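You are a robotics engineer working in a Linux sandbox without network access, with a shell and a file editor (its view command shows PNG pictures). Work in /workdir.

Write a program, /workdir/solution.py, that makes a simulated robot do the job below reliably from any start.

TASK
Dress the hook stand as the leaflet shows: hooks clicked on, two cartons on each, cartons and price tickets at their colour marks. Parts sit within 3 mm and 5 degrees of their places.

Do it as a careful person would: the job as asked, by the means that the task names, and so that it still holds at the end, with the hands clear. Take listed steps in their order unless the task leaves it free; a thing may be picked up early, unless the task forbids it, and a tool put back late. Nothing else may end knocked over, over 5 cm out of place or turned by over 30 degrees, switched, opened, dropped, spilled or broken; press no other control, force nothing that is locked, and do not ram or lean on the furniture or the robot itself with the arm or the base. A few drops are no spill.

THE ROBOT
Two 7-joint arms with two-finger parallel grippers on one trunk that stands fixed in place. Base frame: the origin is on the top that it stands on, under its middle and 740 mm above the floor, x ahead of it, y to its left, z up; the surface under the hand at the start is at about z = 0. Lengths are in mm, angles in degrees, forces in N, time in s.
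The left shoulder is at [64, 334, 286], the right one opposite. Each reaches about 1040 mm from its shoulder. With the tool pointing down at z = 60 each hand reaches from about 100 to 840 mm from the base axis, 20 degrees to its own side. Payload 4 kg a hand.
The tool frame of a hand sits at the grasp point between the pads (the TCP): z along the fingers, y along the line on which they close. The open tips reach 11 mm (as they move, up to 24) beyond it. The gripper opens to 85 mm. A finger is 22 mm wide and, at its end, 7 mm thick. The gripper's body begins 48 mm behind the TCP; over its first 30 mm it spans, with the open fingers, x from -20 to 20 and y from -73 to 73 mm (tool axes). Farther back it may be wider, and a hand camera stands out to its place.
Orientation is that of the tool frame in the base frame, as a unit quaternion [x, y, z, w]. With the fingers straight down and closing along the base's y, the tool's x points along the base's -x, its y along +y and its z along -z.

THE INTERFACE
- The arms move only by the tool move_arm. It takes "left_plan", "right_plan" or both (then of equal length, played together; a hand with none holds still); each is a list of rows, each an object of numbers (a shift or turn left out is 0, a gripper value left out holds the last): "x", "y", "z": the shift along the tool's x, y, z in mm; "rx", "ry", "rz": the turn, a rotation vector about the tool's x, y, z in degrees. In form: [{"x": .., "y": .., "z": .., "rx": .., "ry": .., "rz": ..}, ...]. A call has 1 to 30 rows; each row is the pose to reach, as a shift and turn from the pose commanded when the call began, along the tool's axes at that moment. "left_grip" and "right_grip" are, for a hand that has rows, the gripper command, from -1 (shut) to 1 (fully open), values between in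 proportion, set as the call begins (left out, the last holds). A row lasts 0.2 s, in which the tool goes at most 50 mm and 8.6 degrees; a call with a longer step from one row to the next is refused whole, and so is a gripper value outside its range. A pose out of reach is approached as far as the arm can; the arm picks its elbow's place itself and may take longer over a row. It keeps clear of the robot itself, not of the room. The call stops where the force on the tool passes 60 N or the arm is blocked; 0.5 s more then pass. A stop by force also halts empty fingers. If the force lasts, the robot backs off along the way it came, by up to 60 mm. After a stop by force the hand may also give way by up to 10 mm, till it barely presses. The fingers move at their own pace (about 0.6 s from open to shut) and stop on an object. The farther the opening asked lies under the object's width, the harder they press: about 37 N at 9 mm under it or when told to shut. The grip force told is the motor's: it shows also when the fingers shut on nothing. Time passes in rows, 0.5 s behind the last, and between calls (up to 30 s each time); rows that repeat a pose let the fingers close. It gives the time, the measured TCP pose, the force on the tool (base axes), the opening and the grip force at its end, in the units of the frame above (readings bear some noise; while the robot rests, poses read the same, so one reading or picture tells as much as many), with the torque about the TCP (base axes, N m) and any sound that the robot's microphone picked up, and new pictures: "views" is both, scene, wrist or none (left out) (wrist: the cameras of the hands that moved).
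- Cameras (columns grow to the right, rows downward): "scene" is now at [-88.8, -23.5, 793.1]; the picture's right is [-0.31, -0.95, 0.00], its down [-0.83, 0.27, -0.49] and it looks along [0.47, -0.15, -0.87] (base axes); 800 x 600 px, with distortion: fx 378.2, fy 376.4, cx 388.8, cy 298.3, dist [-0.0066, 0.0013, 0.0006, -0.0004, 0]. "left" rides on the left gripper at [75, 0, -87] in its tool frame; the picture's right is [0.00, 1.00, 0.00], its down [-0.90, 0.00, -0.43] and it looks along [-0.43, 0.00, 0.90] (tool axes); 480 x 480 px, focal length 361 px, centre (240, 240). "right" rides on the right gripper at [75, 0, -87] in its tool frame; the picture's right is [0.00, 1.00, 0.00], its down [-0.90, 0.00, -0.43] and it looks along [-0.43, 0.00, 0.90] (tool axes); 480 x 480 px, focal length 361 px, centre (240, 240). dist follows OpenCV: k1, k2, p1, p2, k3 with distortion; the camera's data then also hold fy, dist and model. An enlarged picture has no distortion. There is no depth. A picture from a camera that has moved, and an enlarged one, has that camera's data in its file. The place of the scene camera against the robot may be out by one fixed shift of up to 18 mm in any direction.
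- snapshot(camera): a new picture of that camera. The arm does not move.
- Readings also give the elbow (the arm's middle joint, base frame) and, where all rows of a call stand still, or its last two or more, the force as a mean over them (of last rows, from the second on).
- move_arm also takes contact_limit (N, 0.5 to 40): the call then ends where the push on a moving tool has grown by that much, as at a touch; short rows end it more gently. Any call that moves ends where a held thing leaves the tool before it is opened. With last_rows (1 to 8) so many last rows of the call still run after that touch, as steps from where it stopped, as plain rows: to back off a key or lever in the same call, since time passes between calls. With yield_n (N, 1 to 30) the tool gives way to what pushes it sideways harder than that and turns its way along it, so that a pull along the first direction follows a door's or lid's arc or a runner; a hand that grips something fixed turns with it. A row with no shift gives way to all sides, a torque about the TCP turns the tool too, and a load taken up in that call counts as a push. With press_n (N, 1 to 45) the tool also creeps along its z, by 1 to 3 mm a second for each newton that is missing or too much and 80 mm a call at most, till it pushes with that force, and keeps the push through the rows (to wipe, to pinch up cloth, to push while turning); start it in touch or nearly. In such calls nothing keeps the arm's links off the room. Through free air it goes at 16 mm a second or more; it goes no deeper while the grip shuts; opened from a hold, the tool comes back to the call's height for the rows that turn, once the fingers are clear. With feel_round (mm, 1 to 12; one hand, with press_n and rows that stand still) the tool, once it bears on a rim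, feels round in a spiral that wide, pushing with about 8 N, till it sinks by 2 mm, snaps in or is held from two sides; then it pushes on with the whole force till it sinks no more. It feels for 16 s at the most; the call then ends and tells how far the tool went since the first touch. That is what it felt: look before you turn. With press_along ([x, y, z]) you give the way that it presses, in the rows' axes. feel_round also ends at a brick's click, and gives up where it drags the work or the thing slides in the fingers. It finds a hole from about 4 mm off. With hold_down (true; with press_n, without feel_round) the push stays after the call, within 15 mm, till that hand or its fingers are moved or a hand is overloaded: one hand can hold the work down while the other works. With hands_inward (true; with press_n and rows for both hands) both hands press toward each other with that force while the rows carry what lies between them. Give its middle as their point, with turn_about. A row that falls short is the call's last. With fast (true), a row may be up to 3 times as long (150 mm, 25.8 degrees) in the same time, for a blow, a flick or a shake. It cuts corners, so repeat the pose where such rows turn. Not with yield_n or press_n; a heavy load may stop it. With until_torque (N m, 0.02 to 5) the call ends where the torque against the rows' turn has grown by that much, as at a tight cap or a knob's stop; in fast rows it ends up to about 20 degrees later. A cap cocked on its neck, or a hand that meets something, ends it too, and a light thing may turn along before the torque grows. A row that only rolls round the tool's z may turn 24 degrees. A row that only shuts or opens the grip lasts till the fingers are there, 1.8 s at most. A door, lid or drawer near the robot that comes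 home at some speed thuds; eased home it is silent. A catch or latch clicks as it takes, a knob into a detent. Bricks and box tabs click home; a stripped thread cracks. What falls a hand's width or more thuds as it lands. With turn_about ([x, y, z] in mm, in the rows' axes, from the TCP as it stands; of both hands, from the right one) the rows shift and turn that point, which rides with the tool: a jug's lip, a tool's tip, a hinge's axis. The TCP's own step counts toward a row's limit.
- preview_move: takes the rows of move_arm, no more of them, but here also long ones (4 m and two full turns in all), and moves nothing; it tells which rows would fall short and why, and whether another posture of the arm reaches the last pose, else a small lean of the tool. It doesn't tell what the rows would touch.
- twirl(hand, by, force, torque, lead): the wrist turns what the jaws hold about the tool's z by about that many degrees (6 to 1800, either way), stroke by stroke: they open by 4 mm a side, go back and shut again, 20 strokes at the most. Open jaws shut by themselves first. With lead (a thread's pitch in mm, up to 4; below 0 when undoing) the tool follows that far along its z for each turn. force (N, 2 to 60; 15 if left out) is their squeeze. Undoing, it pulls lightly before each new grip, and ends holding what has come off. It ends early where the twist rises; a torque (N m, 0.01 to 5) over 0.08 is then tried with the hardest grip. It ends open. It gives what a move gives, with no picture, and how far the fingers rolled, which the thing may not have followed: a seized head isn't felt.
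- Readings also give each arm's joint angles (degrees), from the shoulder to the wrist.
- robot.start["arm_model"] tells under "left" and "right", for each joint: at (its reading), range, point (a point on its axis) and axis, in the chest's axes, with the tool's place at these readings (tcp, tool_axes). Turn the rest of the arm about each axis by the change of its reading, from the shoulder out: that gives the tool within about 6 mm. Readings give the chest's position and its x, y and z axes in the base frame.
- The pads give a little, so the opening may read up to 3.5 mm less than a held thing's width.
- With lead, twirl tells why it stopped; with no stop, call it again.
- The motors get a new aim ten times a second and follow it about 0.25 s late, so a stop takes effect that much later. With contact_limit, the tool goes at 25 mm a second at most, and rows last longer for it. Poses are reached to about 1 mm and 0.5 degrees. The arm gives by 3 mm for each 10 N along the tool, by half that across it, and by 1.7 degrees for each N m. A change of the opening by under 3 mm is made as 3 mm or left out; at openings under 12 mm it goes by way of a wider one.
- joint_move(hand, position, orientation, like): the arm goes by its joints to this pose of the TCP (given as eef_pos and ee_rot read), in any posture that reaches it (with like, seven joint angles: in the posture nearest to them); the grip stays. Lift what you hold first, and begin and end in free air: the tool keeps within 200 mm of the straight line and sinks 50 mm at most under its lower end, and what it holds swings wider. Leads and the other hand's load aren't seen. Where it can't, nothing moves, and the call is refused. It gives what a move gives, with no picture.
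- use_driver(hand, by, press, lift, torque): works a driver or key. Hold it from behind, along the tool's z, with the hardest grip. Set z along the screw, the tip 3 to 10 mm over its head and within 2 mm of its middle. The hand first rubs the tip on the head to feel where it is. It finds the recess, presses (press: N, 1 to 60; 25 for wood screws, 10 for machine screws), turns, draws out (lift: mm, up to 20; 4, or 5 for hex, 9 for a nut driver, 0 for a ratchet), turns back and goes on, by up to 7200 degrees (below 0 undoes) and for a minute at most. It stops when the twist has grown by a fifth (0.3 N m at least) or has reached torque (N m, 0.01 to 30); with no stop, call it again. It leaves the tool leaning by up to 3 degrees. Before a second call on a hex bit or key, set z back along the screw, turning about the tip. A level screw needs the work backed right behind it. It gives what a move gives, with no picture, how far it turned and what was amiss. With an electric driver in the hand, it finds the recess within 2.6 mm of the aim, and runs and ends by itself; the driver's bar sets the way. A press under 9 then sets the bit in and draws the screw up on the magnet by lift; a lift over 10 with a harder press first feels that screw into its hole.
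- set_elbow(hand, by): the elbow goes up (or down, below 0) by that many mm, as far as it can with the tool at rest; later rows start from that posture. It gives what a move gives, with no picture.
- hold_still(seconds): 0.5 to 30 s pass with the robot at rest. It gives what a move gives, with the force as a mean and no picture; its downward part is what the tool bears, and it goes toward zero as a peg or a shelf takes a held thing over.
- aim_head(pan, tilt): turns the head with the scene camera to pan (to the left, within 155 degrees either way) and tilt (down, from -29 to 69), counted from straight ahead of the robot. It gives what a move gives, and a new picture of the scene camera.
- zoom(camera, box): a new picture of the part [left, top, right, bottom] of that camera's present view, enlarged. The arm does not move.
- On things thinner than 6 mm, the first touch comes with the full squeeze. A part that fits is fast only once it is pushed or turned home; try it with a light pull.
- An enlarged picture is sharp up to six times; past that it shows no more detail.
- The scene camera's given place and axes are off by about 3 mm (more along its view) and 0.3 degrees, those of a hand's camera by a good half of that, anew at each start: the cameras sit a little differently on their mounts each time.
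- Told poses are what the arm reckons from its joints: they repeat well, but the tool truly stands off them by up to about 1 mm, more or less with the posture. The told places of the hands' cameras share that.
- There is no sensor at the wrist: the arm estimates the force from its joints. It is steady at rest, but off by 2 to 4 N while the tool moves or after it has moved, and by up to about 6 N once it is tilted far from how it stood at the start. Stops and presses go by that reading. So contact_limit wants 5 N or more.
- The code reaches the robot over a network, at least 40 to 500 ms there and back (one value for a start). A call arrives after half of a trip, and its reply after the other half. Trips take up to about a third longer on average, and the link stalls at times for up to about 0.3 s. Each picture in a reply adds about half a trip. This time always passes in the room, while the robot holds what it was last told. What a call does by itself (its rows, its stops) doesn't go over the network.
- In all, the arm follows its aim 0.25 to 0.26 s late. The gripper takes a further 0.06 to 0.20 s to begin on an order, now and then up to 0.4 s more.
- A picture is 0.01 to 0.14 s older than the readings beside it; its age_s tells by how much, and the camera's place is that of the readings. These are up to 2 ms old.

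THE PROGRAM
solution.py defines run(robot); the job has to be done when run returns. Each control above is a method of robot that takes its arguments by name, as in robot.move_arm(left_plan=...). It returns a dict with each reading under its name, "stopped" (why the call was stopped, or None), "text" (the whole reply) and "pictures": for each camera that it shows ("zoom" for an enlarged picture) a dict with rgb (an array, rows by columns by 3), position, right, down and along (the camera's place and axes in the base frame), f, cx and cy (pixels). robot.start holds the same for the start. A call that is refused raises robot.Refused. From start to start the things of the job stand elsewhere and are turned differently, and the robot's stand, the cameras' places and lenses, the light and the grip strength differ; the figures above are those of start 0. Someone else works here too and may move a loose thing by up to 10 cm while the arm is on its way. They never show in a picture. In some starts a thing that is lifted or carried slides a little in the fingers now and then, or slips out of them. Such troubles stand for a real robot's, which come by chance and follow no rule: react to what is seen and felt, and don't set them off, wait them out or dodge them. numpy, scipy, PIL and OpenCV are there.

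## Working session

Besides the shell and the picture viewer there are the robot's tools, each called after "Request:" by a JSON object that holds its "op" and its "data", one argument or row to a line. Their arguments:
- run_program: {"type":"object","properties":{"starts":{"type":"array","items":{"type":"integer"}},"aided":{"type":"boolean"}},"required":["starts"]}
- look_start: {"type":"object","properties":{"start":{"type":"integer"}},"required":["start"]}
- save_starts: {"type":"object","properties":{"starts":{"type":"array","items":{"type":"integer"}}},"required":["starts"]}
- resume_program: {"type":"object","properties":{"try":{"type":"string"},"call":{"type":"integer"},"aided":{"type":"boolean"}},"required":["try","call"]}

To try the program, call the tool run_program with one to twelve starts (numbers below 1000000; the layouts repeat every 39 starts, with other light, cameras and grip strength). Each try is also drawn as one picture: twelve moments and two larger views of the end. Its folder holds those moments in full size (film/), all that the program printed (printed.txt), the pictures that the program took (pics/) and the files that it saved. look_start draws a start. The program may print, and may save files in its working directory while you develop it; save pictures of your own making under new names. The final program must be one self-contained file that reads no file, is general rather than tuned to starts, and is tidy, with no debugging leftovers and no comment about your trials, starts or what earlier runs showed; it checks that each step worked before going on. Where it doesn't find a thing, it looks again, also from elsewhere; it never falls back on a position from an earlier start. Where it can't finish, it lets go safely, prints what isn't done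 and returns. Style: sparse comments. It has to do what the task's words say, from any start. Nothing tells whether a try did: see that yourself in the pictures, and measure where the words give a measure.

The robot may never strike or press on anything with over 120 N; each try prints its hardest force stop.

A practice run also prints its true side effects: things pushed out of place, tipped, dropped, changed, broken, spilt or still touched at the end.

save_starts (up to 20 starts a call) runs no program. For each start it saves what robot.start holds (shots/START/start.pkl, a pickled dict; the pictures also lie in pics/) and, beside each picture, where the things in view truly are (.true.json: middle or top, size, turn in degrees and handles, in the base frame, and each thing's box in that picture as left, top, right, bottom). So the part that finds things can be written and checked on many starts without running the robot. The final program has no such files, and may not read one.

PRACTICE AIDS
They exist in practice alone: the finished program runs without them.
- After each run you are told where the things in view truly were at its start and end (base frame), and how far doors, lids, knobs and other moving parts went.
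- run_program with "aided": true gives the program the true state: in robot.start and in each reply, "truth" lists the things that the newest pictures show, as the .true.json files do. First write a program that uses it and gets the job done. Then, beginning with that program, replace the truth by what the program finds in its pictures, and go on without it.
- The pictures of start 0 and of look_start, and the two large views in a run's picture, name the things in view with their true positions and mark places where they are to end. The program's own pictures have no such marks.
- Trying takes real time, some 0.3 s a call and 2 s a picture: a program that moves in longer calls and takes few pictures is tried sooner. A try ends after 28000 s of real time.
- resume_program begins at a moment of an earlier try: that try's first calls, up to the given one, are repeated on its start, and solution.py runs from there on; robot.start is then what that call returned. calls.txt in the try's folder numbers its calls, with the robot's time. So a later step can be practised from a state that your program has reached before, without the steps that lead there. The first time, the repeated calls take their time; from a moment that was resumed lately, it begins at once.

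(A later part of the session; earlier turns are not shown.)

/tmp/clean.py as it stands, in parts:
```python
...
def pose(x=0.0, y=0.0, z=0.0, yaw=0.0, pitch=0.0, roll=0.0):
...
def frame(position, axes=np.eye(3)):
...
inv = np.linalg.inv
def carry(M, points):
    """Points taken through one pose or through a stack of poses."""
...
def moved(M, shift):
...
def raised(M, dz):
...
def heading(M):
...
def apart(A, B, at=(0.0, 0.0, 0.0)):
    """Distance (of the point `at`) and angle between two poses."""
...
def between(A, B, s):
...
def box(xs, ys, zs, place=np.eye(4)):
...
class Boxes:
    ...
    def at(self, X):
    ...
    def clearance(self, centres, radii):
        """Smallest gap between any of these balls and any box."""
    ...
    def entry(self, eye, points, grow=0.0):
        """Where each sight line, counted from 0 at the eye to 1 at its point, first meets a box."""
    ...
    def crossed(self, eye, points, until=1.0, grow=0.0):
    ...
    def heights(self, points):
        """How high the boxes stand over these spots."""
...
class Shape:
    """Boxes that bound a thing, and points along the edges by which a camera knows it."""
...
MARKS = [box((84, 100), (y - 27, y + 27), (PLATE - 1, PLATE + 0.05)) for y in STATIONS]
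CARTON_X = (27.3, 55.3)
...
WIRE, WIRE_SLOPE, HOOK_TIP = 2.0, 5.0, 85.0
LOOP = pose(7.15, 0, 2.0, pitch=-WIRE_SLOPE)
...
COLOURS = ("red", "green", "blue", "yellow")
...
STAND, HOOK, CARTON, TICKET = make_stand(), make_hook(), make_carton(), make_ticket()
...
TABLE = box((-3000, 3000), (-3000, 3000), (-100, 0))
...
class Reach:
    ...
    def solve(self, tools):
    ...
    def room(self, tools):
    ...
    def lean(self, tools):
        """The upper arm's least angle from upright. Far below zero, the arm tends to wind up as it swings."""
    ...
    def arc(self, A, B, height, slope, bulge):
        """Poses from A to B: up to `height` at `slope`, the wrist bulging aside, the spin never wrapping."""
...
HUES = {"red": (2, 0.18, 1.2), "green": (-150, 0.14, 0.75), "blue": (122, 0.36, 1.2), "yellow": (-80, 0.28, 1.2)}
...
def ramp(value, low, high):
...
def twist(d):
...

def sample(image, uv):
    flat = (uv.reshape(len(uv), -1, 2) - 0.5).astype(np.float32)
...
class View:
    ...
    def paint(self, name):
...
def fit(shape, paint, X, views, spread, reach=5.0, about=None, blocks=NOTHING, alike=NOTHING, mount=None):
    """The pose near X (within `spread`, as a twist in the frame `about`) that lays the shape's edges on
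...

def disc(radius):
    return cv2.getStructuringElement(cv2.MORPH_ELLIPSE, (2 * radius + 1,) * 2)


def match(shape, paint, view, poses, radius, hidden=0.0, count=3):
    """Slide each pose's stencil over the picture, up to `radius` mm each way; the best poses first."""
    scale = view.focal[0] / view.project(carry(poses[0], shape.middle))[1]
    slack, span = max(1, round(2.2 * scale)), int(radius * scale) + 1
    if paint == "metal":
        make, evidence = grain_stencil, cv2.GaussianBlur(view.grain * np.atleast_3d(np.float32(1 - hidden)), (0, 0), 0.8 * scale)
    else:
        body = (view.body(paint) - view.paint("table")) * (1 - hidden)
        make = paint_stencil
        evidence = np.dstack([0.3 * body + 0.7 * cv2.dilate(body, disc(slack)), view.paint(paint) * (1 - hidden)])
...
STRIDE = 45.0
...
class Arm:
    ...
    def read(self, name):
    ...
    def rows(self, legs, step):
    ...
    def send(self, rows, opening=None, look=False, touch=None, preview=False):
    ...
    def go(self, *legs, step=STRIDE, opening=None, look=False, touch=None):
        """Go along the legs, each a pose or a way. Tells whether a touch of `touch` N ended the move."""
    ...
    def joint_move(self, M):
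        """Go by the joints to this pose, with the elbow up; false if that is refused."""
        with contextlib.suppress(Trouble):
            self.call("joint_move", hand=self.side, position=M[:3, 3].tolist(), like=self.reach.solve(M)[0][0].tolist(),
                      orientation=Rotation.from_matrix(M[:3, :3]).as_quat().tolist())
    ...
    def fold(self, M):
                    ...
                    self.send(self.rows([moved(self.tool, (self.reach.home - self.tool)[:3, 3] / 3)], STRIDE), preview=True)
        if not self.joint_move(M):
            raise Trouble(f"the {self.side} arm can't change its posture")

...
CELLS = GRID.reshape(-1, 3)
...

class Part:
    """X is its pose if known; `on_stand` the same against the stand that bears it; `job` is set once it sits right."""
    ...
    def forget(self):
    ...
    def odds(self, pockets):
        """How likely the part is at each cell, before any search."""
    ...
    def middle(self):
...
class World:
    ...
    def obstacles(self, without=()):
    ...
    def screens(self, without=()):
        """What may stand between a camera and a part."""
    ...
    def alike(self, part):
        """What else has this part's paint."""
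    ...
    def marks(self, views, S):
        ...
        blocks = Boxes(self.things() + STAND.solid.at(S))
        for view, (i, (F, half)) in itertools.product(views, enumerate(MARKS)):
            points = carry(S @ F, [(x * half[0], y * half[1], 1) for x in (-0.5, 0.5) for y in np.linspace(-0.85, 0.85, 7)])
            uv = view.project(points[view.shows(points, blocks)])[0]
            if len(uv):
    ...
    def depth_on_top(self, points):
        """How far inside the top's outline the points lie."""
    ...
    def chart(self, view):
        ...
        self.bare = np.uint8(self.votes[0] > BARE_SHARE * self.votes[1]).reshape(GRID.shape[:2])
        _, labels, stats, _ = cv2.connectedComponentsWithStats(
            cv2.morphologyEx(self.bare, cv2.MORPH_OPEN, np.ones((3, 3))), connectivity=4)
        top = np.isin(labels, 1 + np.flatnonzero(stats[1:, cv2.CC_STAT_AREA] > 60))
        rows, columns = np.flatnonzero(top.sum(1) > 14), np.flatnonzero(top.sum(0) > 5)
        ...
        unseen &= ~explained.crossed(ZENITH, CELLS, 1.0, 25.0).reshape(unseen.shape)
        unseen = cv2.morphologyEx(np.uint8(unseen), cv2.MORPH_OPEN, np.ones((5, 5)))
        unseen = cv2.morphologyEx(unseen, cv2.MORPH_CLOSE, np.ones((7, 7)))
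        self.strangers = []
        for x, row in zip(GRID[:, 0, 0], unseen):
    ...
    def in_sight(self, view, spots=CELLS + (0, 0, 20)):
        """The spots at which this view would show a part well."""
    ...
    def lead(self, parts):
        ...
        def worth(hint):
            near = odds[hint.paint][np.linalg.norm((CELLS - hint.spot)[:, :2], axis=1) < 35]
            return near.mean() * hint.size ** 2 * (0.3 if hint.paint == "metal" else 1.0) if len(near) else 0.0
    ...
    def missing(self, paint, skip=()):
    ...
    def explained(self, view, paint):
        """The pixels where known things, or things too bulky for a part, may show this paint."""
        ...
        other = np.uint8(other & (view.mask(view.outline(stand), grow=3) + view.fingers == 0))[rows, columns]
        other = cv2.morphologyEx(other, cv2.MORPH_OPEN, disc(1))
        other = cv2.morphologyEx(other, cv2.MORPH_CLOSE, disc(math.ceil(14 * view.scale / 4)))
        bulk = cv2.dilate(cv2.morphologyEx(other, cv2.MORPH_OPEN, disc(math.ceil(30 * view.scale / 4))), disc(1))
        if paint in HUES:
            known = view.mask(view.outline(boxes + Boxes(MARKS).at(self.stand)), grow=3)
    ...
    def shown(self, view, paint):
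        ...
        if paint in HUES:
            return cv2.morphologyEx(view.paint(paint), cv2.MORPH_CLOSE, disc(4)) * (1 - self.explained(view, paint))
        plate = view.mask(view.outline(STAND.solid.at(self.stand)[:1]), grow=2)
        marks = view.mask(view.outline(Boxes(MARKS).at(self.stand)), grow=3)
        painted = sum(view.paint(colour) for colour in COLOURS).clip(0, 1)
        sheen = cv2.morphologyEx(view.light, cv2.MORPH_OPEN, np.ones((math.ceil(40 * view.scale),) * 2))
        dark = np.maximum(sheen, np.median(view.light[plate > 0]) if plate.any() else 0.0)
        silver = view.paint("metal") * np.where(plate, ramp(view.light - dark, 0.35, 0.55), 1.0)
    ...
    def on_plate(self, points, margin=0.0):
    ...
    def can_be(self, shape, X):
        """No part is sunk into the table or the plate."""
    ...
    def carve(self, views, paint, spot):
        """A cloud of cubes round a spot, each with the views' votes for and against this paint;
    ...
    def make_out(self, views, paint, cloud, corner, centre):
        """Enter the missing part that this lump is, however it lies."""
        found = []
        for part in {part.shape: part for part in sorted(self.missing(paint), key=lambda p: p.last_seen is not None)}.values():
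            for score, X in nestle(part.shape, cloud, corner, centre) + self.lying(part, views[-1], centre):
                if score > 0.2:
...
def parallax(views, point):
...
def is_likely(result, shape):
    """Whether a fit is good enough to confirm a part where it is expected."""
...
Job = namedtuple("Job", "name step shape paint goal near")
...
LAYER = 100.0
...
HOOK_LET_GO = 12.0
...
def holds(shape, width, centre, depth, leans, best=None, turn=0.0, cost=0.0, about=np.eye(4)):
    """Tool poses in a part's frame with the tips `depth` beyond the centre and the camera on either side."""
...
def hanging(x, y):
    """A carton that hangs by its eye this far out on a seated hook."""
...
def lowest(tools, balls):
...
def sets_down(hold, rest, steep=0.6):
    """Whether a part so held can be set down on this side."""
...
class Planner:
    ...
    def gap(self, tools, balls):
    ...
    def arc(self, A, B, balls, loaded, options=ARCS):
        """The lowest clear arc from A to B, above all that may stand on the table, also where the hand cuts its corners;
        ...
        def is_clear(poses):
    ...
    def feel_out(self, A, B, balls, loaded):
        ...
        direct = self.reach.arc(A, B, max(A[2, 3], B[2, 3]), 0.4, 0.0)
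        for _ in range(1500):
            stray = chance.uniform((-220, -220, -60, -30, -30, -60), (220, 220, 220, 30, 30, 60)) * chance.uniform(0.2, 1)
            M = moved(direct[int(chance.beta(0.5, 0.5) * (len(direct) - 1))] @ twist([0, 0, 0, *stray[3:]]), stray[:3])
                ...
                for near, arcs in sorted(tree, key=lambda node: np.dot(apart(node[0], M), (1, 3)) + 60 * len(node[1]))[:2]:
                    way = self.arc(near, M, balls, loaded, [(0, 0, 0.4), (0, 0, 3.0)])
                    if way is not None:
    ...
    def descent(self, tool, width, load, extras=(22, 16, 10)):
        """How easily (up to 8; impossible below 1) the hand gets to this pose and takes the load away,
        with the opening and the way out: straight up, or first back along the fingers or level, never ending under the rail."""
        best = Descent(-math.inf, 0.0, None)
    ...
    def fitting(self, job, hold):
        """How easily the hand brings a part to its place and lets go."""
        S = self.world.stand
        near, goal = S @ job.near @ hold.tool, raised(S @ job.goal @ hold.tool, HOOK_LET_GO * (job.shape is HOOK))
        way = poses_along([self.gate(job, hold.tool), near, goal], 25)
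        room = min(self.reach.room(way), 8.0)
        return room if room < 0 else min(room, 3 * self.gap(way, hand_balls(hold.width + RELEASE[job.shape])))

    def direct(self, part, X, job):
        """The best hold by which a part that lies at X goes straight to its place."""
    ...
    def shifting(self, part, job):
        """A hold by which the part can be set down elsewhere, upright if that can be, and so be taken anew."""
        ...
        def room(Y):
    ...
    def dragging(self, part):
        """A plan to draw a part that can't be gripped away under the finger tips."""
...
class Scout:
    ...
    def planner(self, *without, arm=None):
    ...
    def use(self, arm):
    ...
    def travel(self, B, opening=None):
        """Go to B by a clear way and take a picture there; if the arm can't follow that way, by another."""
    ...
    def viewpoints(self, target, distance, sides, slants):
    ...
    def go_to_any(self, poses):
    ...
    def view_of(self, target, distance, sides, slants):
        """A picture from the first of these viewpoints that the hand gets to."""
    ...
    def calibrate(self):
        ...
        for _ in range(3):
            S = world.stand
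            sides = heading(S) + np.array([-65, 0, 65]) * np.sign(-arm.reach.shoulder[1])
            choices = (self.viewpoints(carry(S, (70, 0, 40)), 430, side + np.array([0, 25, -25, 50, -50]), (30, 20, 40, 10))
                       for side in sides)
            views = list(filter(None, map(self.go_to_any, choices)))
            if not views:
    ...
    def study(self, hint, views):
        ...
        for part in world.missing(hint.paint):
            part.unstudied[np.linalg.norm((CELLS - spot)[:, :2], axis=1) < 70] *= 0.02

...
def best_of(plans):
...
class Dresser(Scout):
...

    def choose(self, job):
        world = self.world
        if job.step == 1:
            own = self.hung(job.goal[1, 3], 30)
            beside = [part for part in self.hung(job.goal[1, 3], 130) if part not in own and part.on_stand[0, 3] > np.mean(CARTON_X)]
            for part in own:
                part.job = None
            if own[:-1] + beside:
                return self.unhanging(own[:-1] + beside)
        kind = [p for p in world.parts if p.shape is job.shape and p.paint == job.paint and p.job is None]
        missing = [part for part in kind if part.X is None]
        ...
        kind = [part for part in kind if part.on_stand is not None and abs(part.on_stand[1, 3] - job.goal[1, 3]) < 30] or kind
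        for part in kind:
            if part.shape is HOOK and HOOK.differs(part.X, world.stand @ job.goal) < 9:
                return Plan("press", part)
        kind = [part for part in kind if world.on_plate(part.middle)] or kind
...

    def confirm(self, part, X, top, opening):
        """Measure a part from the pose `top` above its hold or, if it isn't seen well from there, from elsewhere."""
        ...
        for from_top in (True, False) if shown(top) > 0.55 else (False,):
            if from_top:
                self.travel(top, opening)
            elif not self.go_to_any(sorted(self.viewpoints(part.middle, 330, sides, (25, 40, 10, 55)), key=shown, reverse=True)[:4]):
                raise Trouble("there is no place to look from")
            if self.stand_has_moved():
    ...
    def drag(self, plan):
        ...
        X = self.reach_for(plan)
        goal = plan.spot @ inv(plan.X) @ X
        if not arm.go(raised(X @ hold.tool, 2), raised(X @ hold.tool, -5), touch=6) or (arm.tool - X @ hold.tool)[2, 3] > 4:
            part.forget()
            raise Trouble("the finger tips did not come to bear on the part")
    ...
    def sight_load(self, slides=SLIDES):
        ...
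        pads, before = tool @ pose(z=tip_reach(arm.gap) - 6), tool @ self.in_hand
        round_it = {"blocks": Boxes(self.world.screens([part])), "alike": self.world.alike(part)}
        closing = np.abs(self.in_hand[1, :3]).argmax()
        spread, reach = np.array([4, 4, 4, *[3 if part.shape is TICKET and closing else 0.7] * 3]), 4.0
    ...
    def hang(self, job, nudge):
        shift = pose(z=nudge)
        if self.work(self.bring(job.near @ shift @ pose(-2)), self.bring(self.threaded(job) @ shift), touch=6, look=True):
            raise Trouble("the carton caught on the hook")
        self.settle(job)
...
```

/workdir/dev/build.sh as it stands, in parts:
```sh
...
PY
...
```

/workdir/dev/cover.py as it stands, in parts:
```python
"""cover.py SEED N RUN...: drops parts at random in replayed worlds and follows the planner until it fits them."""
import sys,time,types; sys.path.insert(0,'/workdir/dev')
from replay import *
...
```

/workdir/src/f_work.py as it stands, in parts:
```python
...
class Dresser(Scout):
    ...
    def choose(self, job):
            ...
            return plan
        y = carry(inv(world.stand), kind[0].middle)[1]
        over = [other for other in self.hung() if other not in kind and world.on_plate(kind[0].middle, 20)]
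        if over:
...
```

```bash
cd /workdir && python3 - <<'EOF'
import sys; sys.path.insert(0,'dev')
from edit import *
cut(F,'''        y = carry(inv(world.stand), kind[0].middle)[1]
''','''        for part in kind:
            part.forget()
            part.tried = []''','''        part, over = kind[0], [other for other in self.hung() if other not in kind]
        y, without = carry(inv(world.stand), part.middle)[1], self.planner(part, *over)
        if over and world.on_plate(part.middle, 20) and (without.shifting(part, None) or without.dragging(part)):
            return self.unhanging(sorted(over, key=lambda other: abs(other.on_stand[1, 3] - y) // 43))
''')
EOF
dev/build.sh; (timeout 550 python3 /tmp/dbg_unhang.py 2>&1 | grep -v hung | head -30); python3 dev/final.py /tmp/clean.py; awk 'length>120{print FILENAME": "FNR": "length}' src/*.py | wc -l; awk 'length>120 && $0 !~ /note\(/{print FILENAME":"FNR":"$0}' src/*.py
```

```text
2003 039_start68 red ticket [-34.6, 138.7, 13.2, 82.5, -89.1, 99.6]
   unhang yellow
   unhang blue
   unhang yellow
   drag red
   shift red
   fit red
2015 039_start68 red ticket [-9.7, 30.1, 13.3, 9.0, -89.2, 96.8]
   unhang blue
   unhang green
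   unhang yellow
   unhang blue
   drag red
   shift red
   fit red
1001 039_start64 yellow ticket [-36.0, 123.9, 12.9, 64.9, -89.9, 163.6]
   drag yellow
  FAIL there is no way to take the part
Traceback (most recent call last):
  File "/tmp/dbg_unhang.py", line 12, in <module>
    try: plan=d.choose(job)
              ~~~~~~~~^^^^^
  File "/workdir/src/f_work.py", line 364, in choose
    raise Trouble("there is no way to take the part")
lib.Trouble: there is no way to take the part

During handling of the above exception, another exception occurred:

Traceback (most recent call last):
  File "/tmp/dbg_unhang.py", line 15, in <module>
2513 lines; longest 139 ; over 125: 24 ; over 130: 9
65
src/a_geom.py:139:            return np.concatenate([self.entry(eye, some, grow) for some in np.array_split(points, len(points) // 1024 + 1)])
src/a_geom.py:201:        return min(np.linalg.norm(carry(A @ twin, self.hull) - carry(B, self.hull), axis=1).max() for twin in self.twins)
src/a_geom.py:236:    return Shape([box((-7.15, 7.15), (-15, 15), (0, 28))] + loop, clip, (30, 0, 10), bevels=(0, 0, 1), wire=carry(LOOP, wire), rests=rests)
src/b_sight.py:83:                share = ramp(np.abs(self.u - 0.19), 0.14, 0.1) * ramp(np.abs(self.v + 0.17), 0.2, 0.15) * ramp(self.light, -0.1, -0.3)
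src/b_sight.py:110:        depth = (cv2.morphologyEx(image, cv2.MORPH_CLOSE, disc(3)) - cv2.morphologyEx(image, cv2.MORPH_OPEN, disc(3))).max(2)
src/b_sight.py:268:            step = np.linalg.solve(J.T @ (J * weight[:, None]) + np.diag(prior), J.T @ (weight * target) - prior * total)
src/b_sight.py:307:        make, evidence = grain_stencil, cv2.GaussianBlur(view.grain * np.atleast_3d(np.float32(1 - hidden)), (0, 0), 0.8 * scale)
src/b_sight.py:373:        turns, places = Rotation.from_rotvec(1.5 * change[:, 3:], degrees=True) * turns[kept], places[kept] + change[:, :3] / 2
src/c_arm.py:105:        """Go along arcs through free air, in stages, and take a picture. A stage turns the tool by less than half a turn,
src/c_arm.py:136:        for stop in (self.reach.home, between(self.tool, M, 0.5), raised(self.reach.home, 100), between(self.reach.home, M, 0.5)):
src/c_arm.py:141:                    self.send(self.rows([moved(self.tool, (self.reach.home - self.tool)[:3, 3] / 3)], STRIDE), preview=True)
src/d_world.py:4:GRID = np.stack(np.meshgrid(np.arange(-700, 900, CELL), np.arange(-1300, 1300, CELL), [0.0], indexing="ij"), -1)[:, :, 0]
src/d_world.py:8:HEAD_POLE = [box((-50, 50), (-50, 50), (0, 42)), box((-38, 38), (-37, 37), (40, 68)), box((-33, 33), (-32, 32), (60, 100)),
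src/d_world.py:31:        return 1 + sum(weight * np.exp(-np.linalg.norm((CELLS - spot)[:, :2], axis=1) / spread) for spot, weight, spread in spots)
src/d_world.py:74:    rest = [box((-48, 48), (-48, 48), (0, 170), pose(*folded[:2])), box((-130, 55), (-95, 95), (170, 800), pose(*folded[:2]))]
src/d_world.py:113:        return Boxes(boxes + [mark for mark, colour in zip(Boxes(MARKS).at(self.stand), self.colours) if colour == part.paint])
src/d_world.py:122:        """For each station, how much of each colour its mark shows, summed over the points in view; and their number."""
src/d_world.py:126:            points = carry(S @ F, [(x * half[0], y * half[1], 1) for x in (-0.5, 0.5) for y in np.linspace(-0.85, 0.85, 7)])
src/d_world.py:197:        return fit(part.shape, part.paint, X, views, spread or part.spread, reach, blocks=blocks, alike=self.alike(part))
src/d_world.py:231:            self.hints = [hint for hint in self.hints if hint.paint != paint or not self.in_sight(view, hint.spot[None])[0]]
src/d_world.py:274:            bulk |= ((self.depth_on_top(ground) < 12) | Boxes(self.robot + self.own_base).crossed(view.eye, ground)).reshape(rows.shape)
src/d_world.py:288:        return np.float32(np.maximum(fine, silver) * (1 - cv2.dilate(painted, disc(4)) * (1 - marks)) * (1 - self.explained(view, paint)))
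src/d_world.py:317:        return Boxes([TABLE, STAND.solid.at(self.stand)[0]]).clearance(carry(X, shape.hull), 0.0) > -(4 if shape is HOOK else 2.5)
src/d_world.py:346:            unclear = np.max([shown, self.explained(view, paint), view.fingers, view.body(paint) * (paint in HUES)], axis=0)
src/d_world.py:362:        return [hit for poses in turns for hit in match(part.shape, part.paint, view, poses, 40, hidden, 1) if hit[0] > 0.35]
src/d_world.py:367:        for part in {part.shape: part for part in sorted(self.missing(paint), key=lambda p: p.last_seen is not None)}.values():
src/e_plan.py:30:        found += holds(TICKET, width, (11 * abs(cosine) - 1.7, 0, z), 0, [lean], best, cost=6, about=pose(z=19, roll=roll))
src/e_plan.py:80:    tops = np.array([solid.heights(spots + shift) for shift in ((0, 0, 0), (3, 0, 0), (-3, 0, 0), (0, 3, 0), (0, -3, 0))])
src/e_plan.py:103:        jobs += [Job(f"{row} {colour} carton", step, CARTON, colour, hanging(x, y), raised(hanging(HOOK_TIP + 16, y), 3.5))
src/e_plan.py:152:        """The lowest clear arc from A to B, above all that may stand on the table, also where the hand cuts its corners;
src/e_plan.py:163:            return all(self.gap(M, balls) > margin for M, margin in zip(poses, np.minimum(20.0, (tight + 0.1 * away).min(1))))
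src/e_plan.py:169:            if fault < least - 2 * (fault > 0) and self.reach.room(way) > room and lowest(way, balls).min() > floor and is_clear(way):
src/e_plan.py:178:        """One arc from A to B; or else arcs by way of a pose high before the shoulder, or of where the hand came from."""
src/e_plan.py:193:            stray = chance.uniform((-220, -220, -60, -30, -30, -60), (220, 220, 220, 30, 30, 60)) * chance.uniform(0.2, 1)
src/e_plan.py:195:            if self.reach.room(M) < 2 or self.reach.lean(M) < -10 or lowest(M, balls) < LAYER + 8 or self.gap(M, balls) < 12:
src/e_plan.py:198:                for near, arcs in sorted(tree, key=lambda node: np.dot(apart(node[0], M), (1, 3)) + 60 * len(node[1]))[:2]:
src/e_plan.py:209:        with the opening and the way out: straight up, or first back along the fingers or level, never ending under the rail."""
src/e_plan.py:311:            suited = sorted((take for take in takes if sets_down(take[1], rest)), key=functools.partial(awkward, X, rest))
src/e_plan.py:332:            return np.clip(hand, -12, 4) + 0.1 * self.obstacles.clearance(carry(Y, shape.middle[None]) + (0, 0, 85), 0.0)
src/f_work.py:66:            if reach.room(B) > 4 and reach.lean(B) > -14 and lowest(B, balls) > LAYER + 15 and planner.gap(B, balls) > 18:
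src/f_work.py:87:            choices = (self.viewpoints(carry(S, (70, 0, 40)), 430, side + np.array([0, 25, -25, 50, -50]), (30, 20, 40, 10))
src/f_work.py:195:            return clear * min(55, *(parallax([view, old], spot) for old in close), 99) - apart(tool, self.arm.tool)[1] / 20
src/f_work.py:198:            poses = sorted(self.viewpoints(spot, 330, range(0, 360, 30), (45, 30, 10, -20, -40, 60)), key=worth, reverse=True)
src/f_work.py:205:            cloud, corner, spot, size = world.carve(close if len(close) > 1 else [*close, hint.unpack()], hint.paint, spot)
src/f_work.py:337:            beside = [part for part in self.hung(job.goal[1, 3], 130) if part not in own and part.on_stand[0, 3] > np.mean(CARTON_X)]
src/f_work.py:349:        kind = [part for part in kind if part.on_stand is not None and abs(part.on_stand[1, 3] - job.goal[1, 3]) < 30] or kind
src/f_work.py:379:        return plan or best_of(self.clearings(loose, job)) or best_of(self.planner(part).dragging(part) for part in loose)
src/f_work.py:391:        return sorted((part for part in cartons if abs(part.on_stand[1, 3] - y) < within), key=lambda part: -part.on_stand[0, 3])
src/f_work.py:394:        return min((job for job in self.jobs if job.shape is CARTON), key=lambda job: apart(job.goal, carton.on_stand)[0])
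src/f_work.py:431:                if job and part.shape is job.shape and np.linalg.norm((where - self.world.stand @ job.goal)[:2, 3]) < 90:
src/f_work.py:432:                    self.view_of(carry(self.world.stand @ job.goal, part.shape.middle), 300, [heading(self.world.stand)], (35, 45, 25))
src/f_work.py:448:            elif not self.go_to_any(sorted(self.viewpoints(part.middle, 330, sides, (25, 40, 10, 55)), key=shown, reverse=True)[:4]):
src/f_work.py:511:        if not arm.go(raised(X @ hold.tool, 2), raised(X @ hold.tool, -5), touch=6) or (arm.tool - X @ hold.tool)[2, 3] > 4:
src/f_work.py:573:            fits.append(fit(part.shape, part.paint, X @ squeeze, [view], spread, reach, frame(pads[:3, 3], X[:3, :3]), **round_it))
src/f_work.py:636:        if self.work(self.bring(raised(job.near @ shift, -2)), self.bring(raised(job.goal @ shift, HOOK_LET_GO)), touch=7):
src/f_work.py:663:        if self.work(self.bring(job.near @ shift @ pose(-2)), self.bring(self.threaded(job) @ shift), touch=6, look=True):
src/f_work.py:729:        ways = [functools.partial(self.park, spots, onward, rest) for onward in (job, None) for rest in part.shape.rests]
src/f_work.py:777:        if not is_likely(best, part.shape) or best is not fits[0] and best.support < 0.65 or not world.can_be(part.shape, best.X):
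src/f_work.py:802:                views.append(self.view_of(carry(S, (60, y, 90)), distance, heading(S) + np.array([side, 0]), (slant, 35, 20)))
src/f_work.py:811:        done, self.shaken = [(part, part.job) for part in self.world.parts if part.job and part.shape is not HOOK], False
```

```bash
cd /workdir && cp -r src dev/bak/src_1220 && cat > /tmp/wrap.py <<'EOF'
import sys; sys.path.insert(0,'/workdir/dev')
from edit import *
sub(A,'''            return np.concatenate([self.entry(eye, some, grow) for some in np.array_split(points, len(points) // 1024 + 1)])
''','''            batches = np.array_split(points, len(points) // 1024 + 1)
            return np.concatenate([self.entry(eye, batch, grow) for batch in batches])
''')
sub(A,'''        return min(np.linalg.norm(carry(A @ twin, self.hull) - carry(B, self.hull), axis=1).max() for twin in self.twins)
''','''        shifts = (carry(A @ twin, self.hull) - carry(B, self.hull) for twin in self.twins)
        return min(np.linalg.norm(shift, axis=1).max() for shift in shifts)
''')
sub(A,'''    return Shape([box((-7.15, 7.15), (-15, 15), (0, 28))] + loop, clip, (30, 0, 10), bevels=(0, 0, 1), wire=carry(LOOP, wire), rests=rests)
''','''    solid = [box((-7.15, 7.15), (-15, 15), (0, 28)), *loop]
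    return Shape(solid, clip, (30, 0, 10), bevels=(0, 0, 1), wire=carry(LOOP, wire), rests=rests)
''')
sub(B,'''                share = ramp(np.abs(self.u - 0.19), 0.14, 0.1) * ramp(np.abs(self.v + 0.17), 0.2, 0.15) * ramp(self.light, -0.1, -0.3)
''','''                share = ramp(np.abs(self.u - 0.19), 0.14, 0.1) * ramp(np.abs(self.v + 0.17), 0.2, 0.15)
                share = share * ramp(self.light, -0.1, -0.3)
''')
sub(B,'''        depth = (cv2.morphologyEx(image, cv2.MORPH_CLOSE, disc(3)) - cv2.morphologyEx(image, cv2.MORPH_OPEN, disc(3))).max(2)
''','''        depth = (closed(image, disc(3)) - opened(image, disc(3))).max(2)
''')
sub(B,'''def disc(radius):
    return cv2.getStructuringElement(cv2.MORPH_ELLIPSE, (2 * radius + 1,) * 2)


''','')
sub(B,'''def sample(image, uv):''','''def disc(radius):
    return cv2.getStructuringElement(cv2.MORPH_ELLIPSE, (2 * radius + 1,) * 2)


def opened(image, kernel):
    return cv2.morphologyEx(image, cv2.MORPH_OPEN, kernel)


def closed(image, kernel):
    return cv2.morphologyEx(image, cv2.MORPH_CLOSE, kernel)


def sample(image, uv):''')
sub(B,'''            step = np.linalg.solve(J.T @ (J * weight[:, None]) + np.diag(prior), J.T @ (weight * target) - prior * total)
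''','''            normal = J.T @ (J * weight[:, None]) + np.diag(prior)
            step = np.linalg.solve(normal, J.T @ (weight * target) - prior * total)
''')
sub(B,'''        make, evidence = grain_stencil, cv2.GaussianBlur(view.grain * np.atleast_3d(np.float32(1 - hidden)), (0, 0), 0.8 * scale)
    else:
        body = (view.body(paint) - view.paint("table")) * (1 - hidden)
        make = paint_stencil
''','''        make = grain_stencil
        evidence = cv2.GaussianBlur(view.grain * np.atleast_3d(np.float32(1 - hidden)), (0, 0), 0.8 * scale)
    else:
        make = paint_stencil
        body = (view.body(paint) - view.paint("table")) * (1 - hidden)
''')
sub(B,'''        turns, places = Rotation.from_rotvec(1.5 * change[:, 3:], degrees=True) * turns[kept], places[kept] + change[:, :3] / 2
''','''        turns = Rotation.from_rotvec(1.5 * change[:, 3:], degrees=True) * turns[kept]
        places = places[kept] + change[:, :3] / 2
''')
sub(C,'''        """Go along arcs through free air, in stages, and take a picture. A stage turns the tool by less than half a turn,
        and limits the swing, which twists the upper arm the more, the more upright it stands."""''',
'''        """Go along arcs through free air and take a picture. Each stage turns the tool by less than half a turn,
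        and limits the swing, which twists the upper arm the more, the more upright it stands."""''')
cut(C,'''        for stop in (self.reach.home, between(self.tool, M, 0.5)''','''        if not self.joint_move(M):
            raise''','''        home = self.reach.home
        for stop in (home, between(self.tool, M, 0.5), raised(home, 100), between(home, M, 0.5)):
            if self.joint_move(M):
                return
            if not self.joint_move(stop):
                with contextlib.suppress(OutOfReach):
                    self.send(self.rows([moved(self.tool, (home - self.tool)[:3, 3] / 3)], STRIDE), preview=True)
''')
sub(D,'''GRID = np.stack(np.meshgrid(np.arange(-700, 900, CELL), np.arange(-1300, 1300, CELL), [0.0], indexing="ij"), -1)[:, :, 0]
''','''GRID = np.stack(np.mgrid[-700:900:CELL, -1300:1300:CELL, 0:1], -1)[:, :, 0]
''')
sub(D,'''HEAD_POLE = [box((-50, 50), (-50, 50), (0, 42)), box((-38, 38), (-37, 37), (40, 68)), box((-33, 33), (-32, 32), (60, 100)),
             box((-110, 82), (-30, 30), (90, 120)), box((-110, 22), (-25, 25), (115, 850))]
''','''HEAD_POLE = [box((-50, 50), (-50, 50), (0, 42)), box((-38, 38), (-37, 37), (40, 68)),
             box((-33, 33), (-32, 32), (60, 100)), box((-110, 82), (-30, 30), (90, 120)),
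             box((-110, 22), (-25, 25), (115, 850))]
''')
sub(D,'''        return 1 + sum(weight * np.exp(-np.linalg.norm((CELLS - spot)[:, :2], axis=1) / spread) for spot, weight, spread in spots)
''','''        return 1 + sum(weight * np.exp(-off(spot) / spread) for spot, weight, spread in spots)
''')
sub(D,'''class Part:''','''def off(spot):
    """How far each cell of the table lies from under this spot."""
    return np.linalg.norm((CELLS - spot)[:, :2], axis=1)


class Part:''')
sub(D,'near = odds[hint.paint][np.linalg.norm((CELLS - hint.spot)[:, :2], axis=1) < 35]','near = odds[hint.paint][off(hint.spot) < 35]')
sub(F,'part.unstudied[np.linalg.norm((CELLS - spot)[:, :2], axis=1) < 70] *= 0.02','part.unstudied[off(spot) < 70] *= 0.02')
sub(D,'''    rest = [box((-48, 48), (-48, 48), (0, 170), pose(*folded[:2])), box((-130, 55), (-95, 95), (170, 800), pose(*folded[:2]))]
''','''    foot = pose(*folded[:2])
    rest = [box((-48, 48), (-48, 48), (0, 170), foot), box((-130, 55), (-95, 95), (170, 800), foot)]
''')
sub(D,'''        return Boxes(boxes + [mark for mark, colour in zip(Boxes(MARKS).at(self.stand), self.colours) if colour == part.paint])
''','''        marks = zip(Boxes(MARKS).at(self.stand), self.colours)
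        return Boxes(boxes + [mark for mark, colour in marks if colour == part.paint])
''')
sub(D,'''"""For each station, how much of each colour its mark shows, summed over the points in view; and their number."""''',
'''"""For each mark, how much of each colour it shows, summed over its points in view; and their number."""''')
sub(D,'''        for view, (i, (F, half)) in itertools.product(views, enumerate(MARKS)):
            points = carry(S @ F, [(x * half[0], y * half[1], 1) for x in (-0.5, 0.5) for y in np.linspace(-0.85, 0.85, 7)])
''','''        ticks = list(itertools.product((-0.5, 0.5), np.linspace(-0.85, 0.85, 7)))
        for view, (i, (F, half)) in itertools.product(views, enumerate(MARKS)):
            points = carry(S @ F, [(x * half[0], y * half[1], 1) for x, y in ticks])
''')
sub(D,'''        return fit(part.shape, part.paint, X, views, spread or part.spread, reach, blocks=blocks, alike=self.alike(part))
''','''        spread = spread or part.spread
        return fit(part.shape, part.paint, X, views, spread, reach, blocks=blocks, alike=self.alike(part))
''')
sub(D,'''            self.hints = [hint for hint in self.hints if hint.paint != paint or not self.in_sight(view, hint.spot[None])[0]]
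''','''            self.hints = [hint for hint in self.hints
                          if hint.paint != paint or not self.in_sight(view, hint.spot[None])[0]]
''')
sub(D,'''        _, labels, stats, _ = cv2.connectedComponentsWithStats(
            cv2.morphologyEx(self.bare, cv2.MORPH_OPEN, np.ones((3, 3))), connectivity=4)
''','''        _, labels, stats, _ = cv2.connectedComponentsWithStats(opened(self.bare, np.ones((3, 3))), connectivity=4)
''')
sub(D,'''        unseen = cv2.morphologyEx(np.uint8(unseen), cv2.MORPH_OPEN, np.ones((5, 5)))
        unseen = cv2.morphologyEx(unseen, cv2.MORPH_CLOSE, np.ones((7, 7)))
''','''        unseen = closed(opened(np.uint8(unseen), np.ones((5, 5))), np.ones((7, 7)))
''')
sub(D,'''        other = cv2.morphologyEx(other, cv2.MORPH_OPEN, disc(1))
        other = cv2.morphologyEx(other, cv2.MORPH_CLOSE, disc(math.ceil(14 * view.scale / 4)))
        bulk = cv2.dilate(cv2.morphologyEx(other, cv2.MORPH_OPEN, disc(math.ceil(30 * view.scale / 4))), disc(1))
''','''        other = closed(opened(other, disc(1)), disc(math.ceil(14 * view.scale / 4)))
        bulk = cv2.dilate(opened(other, disc(math.ceil(30 * view.scale / 4))), disc(1))
''')
sub(D,'''            bulk |= ((self.depth_on_top(ground) < 12) | Boxes(self.robot + self.own_base).crossed(view.eye, ground)).reshape(rows.shape)
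''','''            robot = Boxes(self.robot + self.own_base).crossed(view.eye, ground)
            bulk |= (robot | (self.depth_on_top(ground) < 12)).reshape(rows.shape)
''')
sub(D,'''            return cv2.morphologyEx(view.paint(paint), cv2.MORPH_CLOSE, disc(4)) * (1 - self.explained(view, paint))
''','''            return closed(view.paint(paint), disc(4)) * (1 - self.explained(view, paint))
''')
sub(D,'''        painted = sum(view.paint(colour) for colour in COLOURS).clip(0, 1)
        sheen = cv2.morphologyEx(view.light, cv2.MORPH_OPEN, np.ones((math.ceil(40 * view.scale),) * 2))
''','''        painted = cv2.dilate(sum(view.paint(colour) for colour in COLOURS).clip(0, 1), disc(4)) * (1 - marks)
        sheen = opened(view.light, np.ones((math.ceil(40 * view.scale),) * 2))
''')
sub(D,'''        return np.float32(np.maximum(fine, silver) * (1 - cv2.dilate(painted, disc(4)) * (1 - marks)) * (1 - self.explained(view, paint)))
''','''        return np.float32(np.maximum(fine, silver) * (1 - painted) * (1 - self.explained(view, paint)))
''')
sub(D,'''        return Boxes([TABLE, STAND.solid.at(self.stand)[0]]).clearance(carry(X, shape.hull), 0.0) > -(4 if shape is HOOK else 2.5)
''','''        floors = Boxes([TABLE, STAND.solid.at(self.stand)[0]])
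        return floors.clearance(carry(X, shape.hull), 0.0) > -(4 if shape is HOOK else 2.5)
''')
sub(D,'''            unclear = np.max([shown, self.explained(view, paint), view.fingers, view.body(paint) * (paint in HUES)], axis=0)
''','''            body = view.body(paint) * (paint in HUES)
            unclear = np.max([shown, body, self.explained(view, paint), view.fingers], axis=0)
''')
sub(D,'''        return [hit for poses in turns for hit in match(part.shape, part.paint, view, poses, 40, hidden, 1) if hit[0] > 0.35]
''','''        hits = (hit for poses in turns for hit in match(part.shape, part.paint, view, poses, 40, hidden, 1))
        return [(score, X) for score, X in hits if score > 0.35]
''')
sub(D,'''        found = []
        for part in {part.shape: part for part in sorted(self.missing(paint), key=lambda p: p.last_seen is not None)}.values():
''','''        found, missing = [], sorted(self.missing(paint), key=lambda part: part.last_seen is not None)
        for part in {part.shape: part for part in missing}.values():
''')
sub(E,'''        found += holds(TICKET, width, (11 * abs(cosine) - 1.7, 0, z), 0, [lean], best, cost=6, about=pose(z=19, roll=roll))
''','''        centre = 11 * abs(cosine) - 1.7, 0, z
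        found += holds(TICKET, width, centre, 0, [lean], best, cost=6, about=pose(z=19, roll=roll))
''')
sub(E,'''    tops = np.array([solid.heights(spots + shift) for shift in ((0, 0, 0), (3, 0, 0), (-3, 0, 0), (0, 3, 0), (0, -3, 0))])
''','''    tops = np.array([solid.heights(spots + (x, y, 0)) for x, y in ((0, 0), (3, 0), (-3, 0), (0, 3), (0, -3))])
''')
sub(E,'''        jobs += [Job(f"{row} {colour} carton", step, CARTON, colour, hanging(x, y), raised(hanging(HOOK_TIP + 16, y), 3.5))
                 for y, colour in stations]
''','''        for y, colour in stations:
            near = raised(hanging(HOOK_TIP + 16, y), 3.5)
            jobs.append(Job(f"{row} {colour} carton", step, CARTON, colour, hanging(x, y), near))
''')
sub(E,'''        """The lowest clear arc from A to B, above all that may stand on the table, also where the hand cuts its corners;
        if that can be, not close round the shoulder, and with a load not near the top's edge."""''',
'''        """The lowest arc from A to B that is clear, also where the hand cuts its corners. Arcs close round the
        shoulder, or with a load near the top's edge, are the last choice."""''')
sub(E,'''            return all(self.gap(M, balls) > margin for M, margin in zip(poses, np.minimum(20.0, (tight + 0.1 * away).min(1))))
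''','''            margins = np.minimum(20.0, (tight + 0.1 * away).min(1))
            return all(self.gap(M, balls) > margin for M, margin in zip(poses, margins))
''')
sub(E,'''            if fault < least - 2 * (fault > 0) and self.reach.room(way) > room and lowest(way, balls).min() > floor and is_clear(way):
''','''            better = fault < least - 2 * (fault > 0)
            if better and self.reach.room(way) > room and lowest(way, balls).min() > floor and is_clear(way):
''')
sub(E,'''"""One arc from A to B; or else arcs by way of a pose high before the shoulder, or of where the hand came from."""''',
'''"""One arc from A to B, or else several, by way of poses that are likely to be free."""''')
cut(E,'''        for _ in range(1500):
''','''                    way = self.arc(near, M''','''        low, high = (-220, -220, -60, -30, -30, -60), (220, 220, 220, 30, 30, 60)
        for _ in range(1500):
            stray = chance.uniform(low, high) * chance.uniform(0.2, 1)
            M = moved(direct[int(chance.beta(0.5, 0.5) * (len(direct) - 1))] @ twist([0, 0, 0, *stray[3:]]), stray[:3])
            reached = self.reach.room(M) > 2 and self.reach.lean(M) > -10
            if not reached or lowest(M, balls) < LAYER + 8 or self.gap(M, balls) < 12:
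                continue
            for tree in trees:
                nodes = sorted(tree, key=lambda node: np.dot(apart(node[0], M), (1, 3)) + 60 * len(node[1]))
                for near, arcs in nodes[:2]:
''')
sub(E,'''        """How easily (up to 8; impossible below 1) the hand gets to this pose and takes the load away,
        with the opening and the way out: straight up, or first back along the fingers or level, never ending under the rail."""''',
'''        """How easily (up to 8; impossible below 1) the hand gets to this pose and takes the load away; with the
        opening, and the way out, which goes straight up or first back and never ends under the rail."""''')
sub(E,'''            suited = sorted((take for take in takes if sets_down(take[1], rest)), key=functools.partial(awkward, X, rest))
            for descent, hold in suited[:4]:
''','''            suited = (take for take in takes if sets_down(take[1], rest))
            for descent, hold in sorted(suited, key=functools.partial(awkward, X, rest))[:4]:
''')
sub(E,'''            return np.clip(hand, -12, 4) + 0.1 * self.obstacles.clearance(carry(Y, shape.middle[None]) + (0, 0, 85), 0.0)
''','''            overhead = self.obstacles.clearance(carry(Y, shape.middle[None]) + (0, 0, 85), 0.0)
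            return np.clip(hand, -12, 4) + 0.1 * overhead
''')
sub(F,'''            if reach.room(B) > 4 and reach.lean(B) > -14 and lowest(B, balls) > LAYER + 15 and planner.gap(B, balls) > 18:
''','''            reached = reach.room(B) > 4 and reach.lean(B) > -14
            if reached and lowest(B, balls) > LAYER + 15 and planner.gap(B, balls) > 18:
''')
sub(F,'''            S = world.stand
            sides = heading(S) + np.array([-65, 0, 65]) * np.sign(-arm.reach.shoulder[1])
            choices = (self.viewpoints(carry(S, (70, 0, 40)), 430, side + np.array([0, 25, -25, 50, -50]), (30, 20, 40, 10))
                       for side in sides)
''','''            S, aside = world.stand, np.array([0, 25, -25, 50, -50])
            sides = heading(S) + np.array([-65, 0, 65]) * np.sign(-arm.reach.shoulder[1])
            choices = (self.viewpoints(carry(S, (70, 0, 40)), 430, side + aside, (30, 20, 40, 10)) for side in sides)
''')
sub(F,'''            return clear * min(55, *(parallax([view, old], spot) for old in close), 99) - apart(tool, self.arm.tool)[1] / 20
''','''            novel = min([55, *(parallax([view, old], spot) for old in close)])
            return clear * novel - apart(tool, self.arm.tool)[1] / 20
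''')
sub(F,'''            poses = sorted(self.viewpoints(spot, 330, range(0, 360, 30), (45, 30, 10, -20, -40, 60)), key=worth, reverse=True)
            if not self.go_to_any(poses[:4]):
''','''            poses = self.viewpoints(spot, 330, range(0, 360, 30), (45, 30, 10, -20, -40, 60))
            if not self.go_to_any(sorted(poses, key=worth, reverse=True)[:4]):
''')
sub(F,'''            cloud, corner, spot, size = world.carve(close if len(close) > 1 else [*close, hint.unpack()], hint.paint, spot)
''','''            witnesses = close if len(close) > 1 else [*close, hint.unpack()]
            cloud, corner, spot, size = world.carve(witnesses, hint.paint, spot)
''')
cut(F,'''    def choose(self, job):
''','''        kind = [p for p in world.parts''','''    def choose(self, job):
        world, station = self.world, job.goal[1, 3]
        if job.step == 1:
            own = self.hung(station, 30)
            beside = [p for p in self.hung(station, 130) if p not in own and p.on_stand[0, 3] > np.mean(CARTON_X)]
            for part in own:
                part.job = None
            if own[:-1] + beside:
                return self.unhanging(own[:-1] + beside)
''')
sub(F,'''        kind = [part for part in kind if part.on_stand is not None and abs(part.on_stand[1, 3] - job.goal[1, 3]) < 30] or kind
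''','''        kind = [part for part in kind if part.on_stand is not None and abs(part.on_stand[1, 3] - station) < 30] or kind
''')
sub(F,'''        return plan or best_of(self.clearings(loose, job)) or best_of(self.planner(part).dragging(part) for part in loose)
''','''        plan = plan or best_of(self.clearings(loose, job))
        return plan or best_of(self.planner(part).dragging(part) for part in loose)
''')
sub(F,'''        return sorted((part for part in cartons if abs(part.on_stand[1, 3] - y) < within), key=lambda part: -part.on_stand[0, 3])
''','''        cartons.sort(key=lambda part: -part.on_stand[0, 3])
        return [part for part in cartons if abs(part.on_stand[1, 3] - y) < within]
''')
sub(F,'''        return min((job for job in self.jobs if job.shape is CARTON), key=lambda job: apart(job.goal, carton.on_stand)[0])
''','''        jobs = (job for job in self.jobs if job.shape is CARTON)
        return min(jobs, key=lambda job: apart(job.goal, carton.on_stand)[0])
''')
cut(F,'''            with contextlib.suppress(Trouble):
                if job and part.shape is job.shape and np''','''    def confirm(''','''            if job and part.shape is job.shape:
                goal, front = self.world.stand @ job.goal, heading(self.world.stand)
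                with contextlib.suppress(Trouble):
                    if np.linalg.norm((where - goal)[:2, 3]) < 90:
                        self.view_of(carry(goal, part.shape.middle), 300, [front], (35, 45, 25))
                        self.examine(part, job)

''')
sub(F,'''            if from_top:
                self.travel(top, opening)
            elif not self.go_to_any(sorted(self.viewpoints(part.middle, 330, sides, (25, 40, 10, 55)), key=shown, reverse=True)[:4]):
''','''            elsewhere = self.viewpoints(part.middle, 330, sides, (25, 40, 10, 55))
            if from_top:
                self.travel(top, opening)
            elif not self.go_to_any(sorted(elsewhere, key=shown, reverse=True)[:4]):
''')
sub(F,'''        goal = plan.spot @ inv(plan.X) @ X
        if not arm.go(raised(X @ hold.tool, 2), raised(X @ hold.tool, -5), touch=6) or (arm.tool - X @ hold.tool)[2, 3] > 4:
''','''        tool, goal = X @ hold.tool, plan.spot @ inv(plan.X) @ X
        if not arm.go(raised(tool, 2), raised(tool, -5), touch=6) or (arm.tool - tool)[2, 3] > 4:
''')
sub(F,'''            fits.append(fit(part.shape, part.paint, X @ squeeze, [view], spread, reach, frame(pads[:3, 3], X[:3, :3]), **round_it))
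''','''            about = frame(pads[:3, 3], X[:3, :3])
            fits.append(fit(part.shape, part.paint, X @ squeeze, [view], spread, reach, about, blocks, alike))
''')
sub(F,'''        round_it = {"blocks": Boxes(self.world.screens([part])), "alike": self.world.alike(part)}
''','''        blocks, alike = Boxes(self.world.screens([part])), self.world.alike(part)
''')
sub(F,'''        if self.work(self.bring(raised(job.near @ shift, -2)), self.bring(raised(job.goal @ shift, HOOK_LET_GO)), touch=7):
''','''        above, astride = raised(job.near @ shift, -2), raised(job.goal @ shift, HOOK_LET_GO)
        if self.work(self.bring(above), self.bring(astride), touch=7):
''')
sub(F,'''        shift = pose(z=nudge)
        if self.work(self.bring(job.near @ shift @ pose(-2)), self.bring(self.threaded(job) @ shift), touch=6, look=True):
''','''        before, threaded = job.near @ pose(-2, 0, nudge), self.threaded(job) @ pose(z=nudge)
        if self.work(self.bring(before), self.bring(threaded), touch=6, look=True):
''')
sub(F,'''        ways = [functools.partial(self.park, spots, onward, rest) for onward in (job, None) for rest in part.shape.rests]
        for way in ways + [functools.partial(self.lay_down, cell) for cell in (*spots[:4], None)]:
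''','''        ways = [functools.partial(self.park, spots, *how) for how in itertools.product((job, None), part.shape.rests)]
        ways += [functools.partial(self.lay_down, cell) for cell in (*spots[:4], None)]
        for way in ways:
''')
sub(F,'''        if not is_likely(best, part.shape) or best is not fits[0] and best.support < 0.65 or not world.can_be(part.shape, best.X):
            part.forget()
        else:
            part.X, part.on_stand, part.spread = best.X, inv(world.stand) @ best.X, LOOSE
''','''        seen = is_likely(best, part.shape) and (best is fits[0] or best.support >= 0.65)
        if seen and world.can_be(part.shape, best.X):
            part.X, part.on_stand, part.spread = best.X, inv(world.stand) @ best.X, LOOSE
        else:
            part.forget()
''')
sub(F,'''            S = self.world.stand
            with contextlib.suppress(Trouble):
                self.use(self.nearer)
                views.append(self.view_of(carry(S, (60, y, 90)), distance, heading(S) + np.array([side, 0]), (slant, 35, 20)))
''','''            target, front = carry(self.world.stand, (60, y, 90)), heading(self.world.stand)
            with contextlib.suppress(Trouble):
                self.use(self.nearer)
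                views.append(self.view_of(target, distance, (front + side, front), (slant, 35, 20)))
''')
sub(F,'''        done, self.shaken = [(part, part.job) for part in self.world.parts if part.job and part.shape is not HOOK], False
''','''        self.shaken = False
        done = [(part, part.job) for part in self.world.parts if part.job and part.shape is not HOOK]
''')
EOF
python3 /tmp/wrap.py && dev/build.sh && python3 dev/final.py /tmp/clean.py && awk 'length>120{print FNR":"$0}' /tmp/clean.py; grep -n "morphologyEx" /tmp/clean.py; python3 -c "
import numpy as np
CELL=20.
a=np.stack(np.meshgrid(np.arange(-700, 900, CELL), np.arange(-1300, 1300, CELL), [0.0], indexing='ij'), -1)[:, :, 0]
b=np.stack(np.mgrid[-700:900:CELL, -1300:1300:CELL, 0:1], -1)[:, :, 0]
print(a.shape,b.shape,b.dtype,np.array_equal(a,b))"; grep -n "\boff\b" /tmp/clean.py | head -20
```

```text
2562 lines; longest 120 ; over 125: 0 ; over 130: 0
415:    return cv2.morphologyEx(image, cv2.MORPH_OPEN, kernel)
419:    return cv2.morphologyEx(image, cv2.MORPH_CLOSE, kernel)
(80, 130, 3) (80, 130, 3) float64 True
954:def off(spot):
977:        return 1 + sum(weight * np.exp(-off(spot) / spread) for spot, weight, spread in spots)
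1135:            near = odds[hint.paint][off(hint.spot) < 35]
1923:            part.unstudied[off(spot) < 70] *= 0.02
2130:        """A plan to take off the first of these cartons that has none before it and that the hand gets at."""
2136:        raise Trouble("the carton that is in the way can't be taken off")
2265:            raise Trouble("the carton won't come off")
```

```bash
cd /workdir && sed -i 's/\boff(spot)/cells_from(spot)/; s/\boff(hint.spot)/cells_from(hint.spot)/' src/d_world.py src/f_work.py && python3 dev/final.py /tmp/clean.py && cat > dev/lint.py <<'EOF'
import ast, builtins, sys, symtable, collections
src=open(sys.argv[1]).read(); tree=ast.parse(src)
top=symtable.symtable(src,'x','exec'); G={s.get_name() for s in top.get_symbols() if s.is_assigned() or s.is_imported() or s.is_namespace()}
loads=collections.Counter(n.id for n in ast.walk(tree) if isinstance(n,ast.Name) and isinstance(n.ctx,ast.Load))
attrs=collections.Counter(n.attr for n in ast.walk(tree) if isinstance(n,ast.Attribute) and isinstance(n.ctx,ast.Load))
def walk(t):
    for s in t.get_symbols():
        if s.is_global() and s.is_referenced() and s.get_name() not in G and not hasattr(builtins,s.get_name()): print('undefined',t.get_name(),s.get_name())
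    for c in t.get_children(): walk(c)
walk(top)
print('unused globals',[g for g in G if not loads[g]])
for f in ast.walk(tree):
    if isinstance(f,ast.ClassDef):
        for m in f.body:
            if isinstance(m,ast.FunctionDef) and not attrs[m.name] and not m.name.startswith('__'): print('unused method',f.name,m.name)
    if isinstance(f,ast.FunctionDef):
        st={n.id for n in ast.walk(f) if isinstance(n,ast.Name) and isinstance(n.ctx,ast.Store)}|{a.arg for a in f.args.args}|{h.name for h in ast.walk(f) if isinstance(h,ast.ExceptHandler) and h.name}
        ld={n.id for n in ast.walk(f) if isinstance(n,ast.Name) and isinstance(n.ctx,ast.Load)}
        if st-ld-{'_','self'}: print('unused in',f.name,st-ld-{'_','self'})
        if st&G: print('shadows in',f.name,st&G)
print('unused attrs',{n.attr for n in ast.walk(tree) if isinstance(n,ast.Attribute) and isinstance(n.ctx,ast.Store)}-set(attrs))
docs=[(n.name,ast.get_docstring(n)) for n in ast.walk(tree) if isinstance(n,(ast.FunctionDef,ast.ClassDef)) and ast.get_docstring(n)]
print(len(docs),'docstrings of',sum(isinstance(n,(ast.FunctionDef,ast.ClassDef)) for n in ast.walk(tree)))
EOF
python3 dev/lint.py /tmp/clean.py; grep -n "as trouble" -A2 /tmp/clean.py; grep -c "^ *#" /tmp/clean.py
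```

```text
2562 lines; longest 120 ; over 125: 0 ; over 130: 0
unused globals []
shadows in pose {'y'}
shadows in make_stand {'y'}
shadows in presses {'y'}
shadows in hanging {'y'}
shadows in jobs_for {'y'}
shadows in __init__ {'p'}
shadows in laid {'y', 'lowest'}
shadows in solve {'twist'}
shadows in arc {'run', 'p'}
shadows in table_tone {'y'}
shadows in raise_elbow {'twist'}
shadows in marks {'y'}
shadows in identify {'y'}
shadows in slides {'y'}
shadows in seek_stand {'y'}
shadows in choose {'y', 'p'}
shadows in hung {'y'}
unused in take {'tool'}
shadows in examine {'y'}
shadows in look_over {'y'}
shadows in inspect {'y'}
unused attrs set()
142 docstrings of 267
2551:    except (Trouble, robot.Refused) as trouble:
2552-        print(f"Nothing is done: {trouble}.")
2553-        return
--
2556:    except Trouble as trouble:
2557-        print(f"Stopped: {trouble}.")
2558-    finally:
13
```

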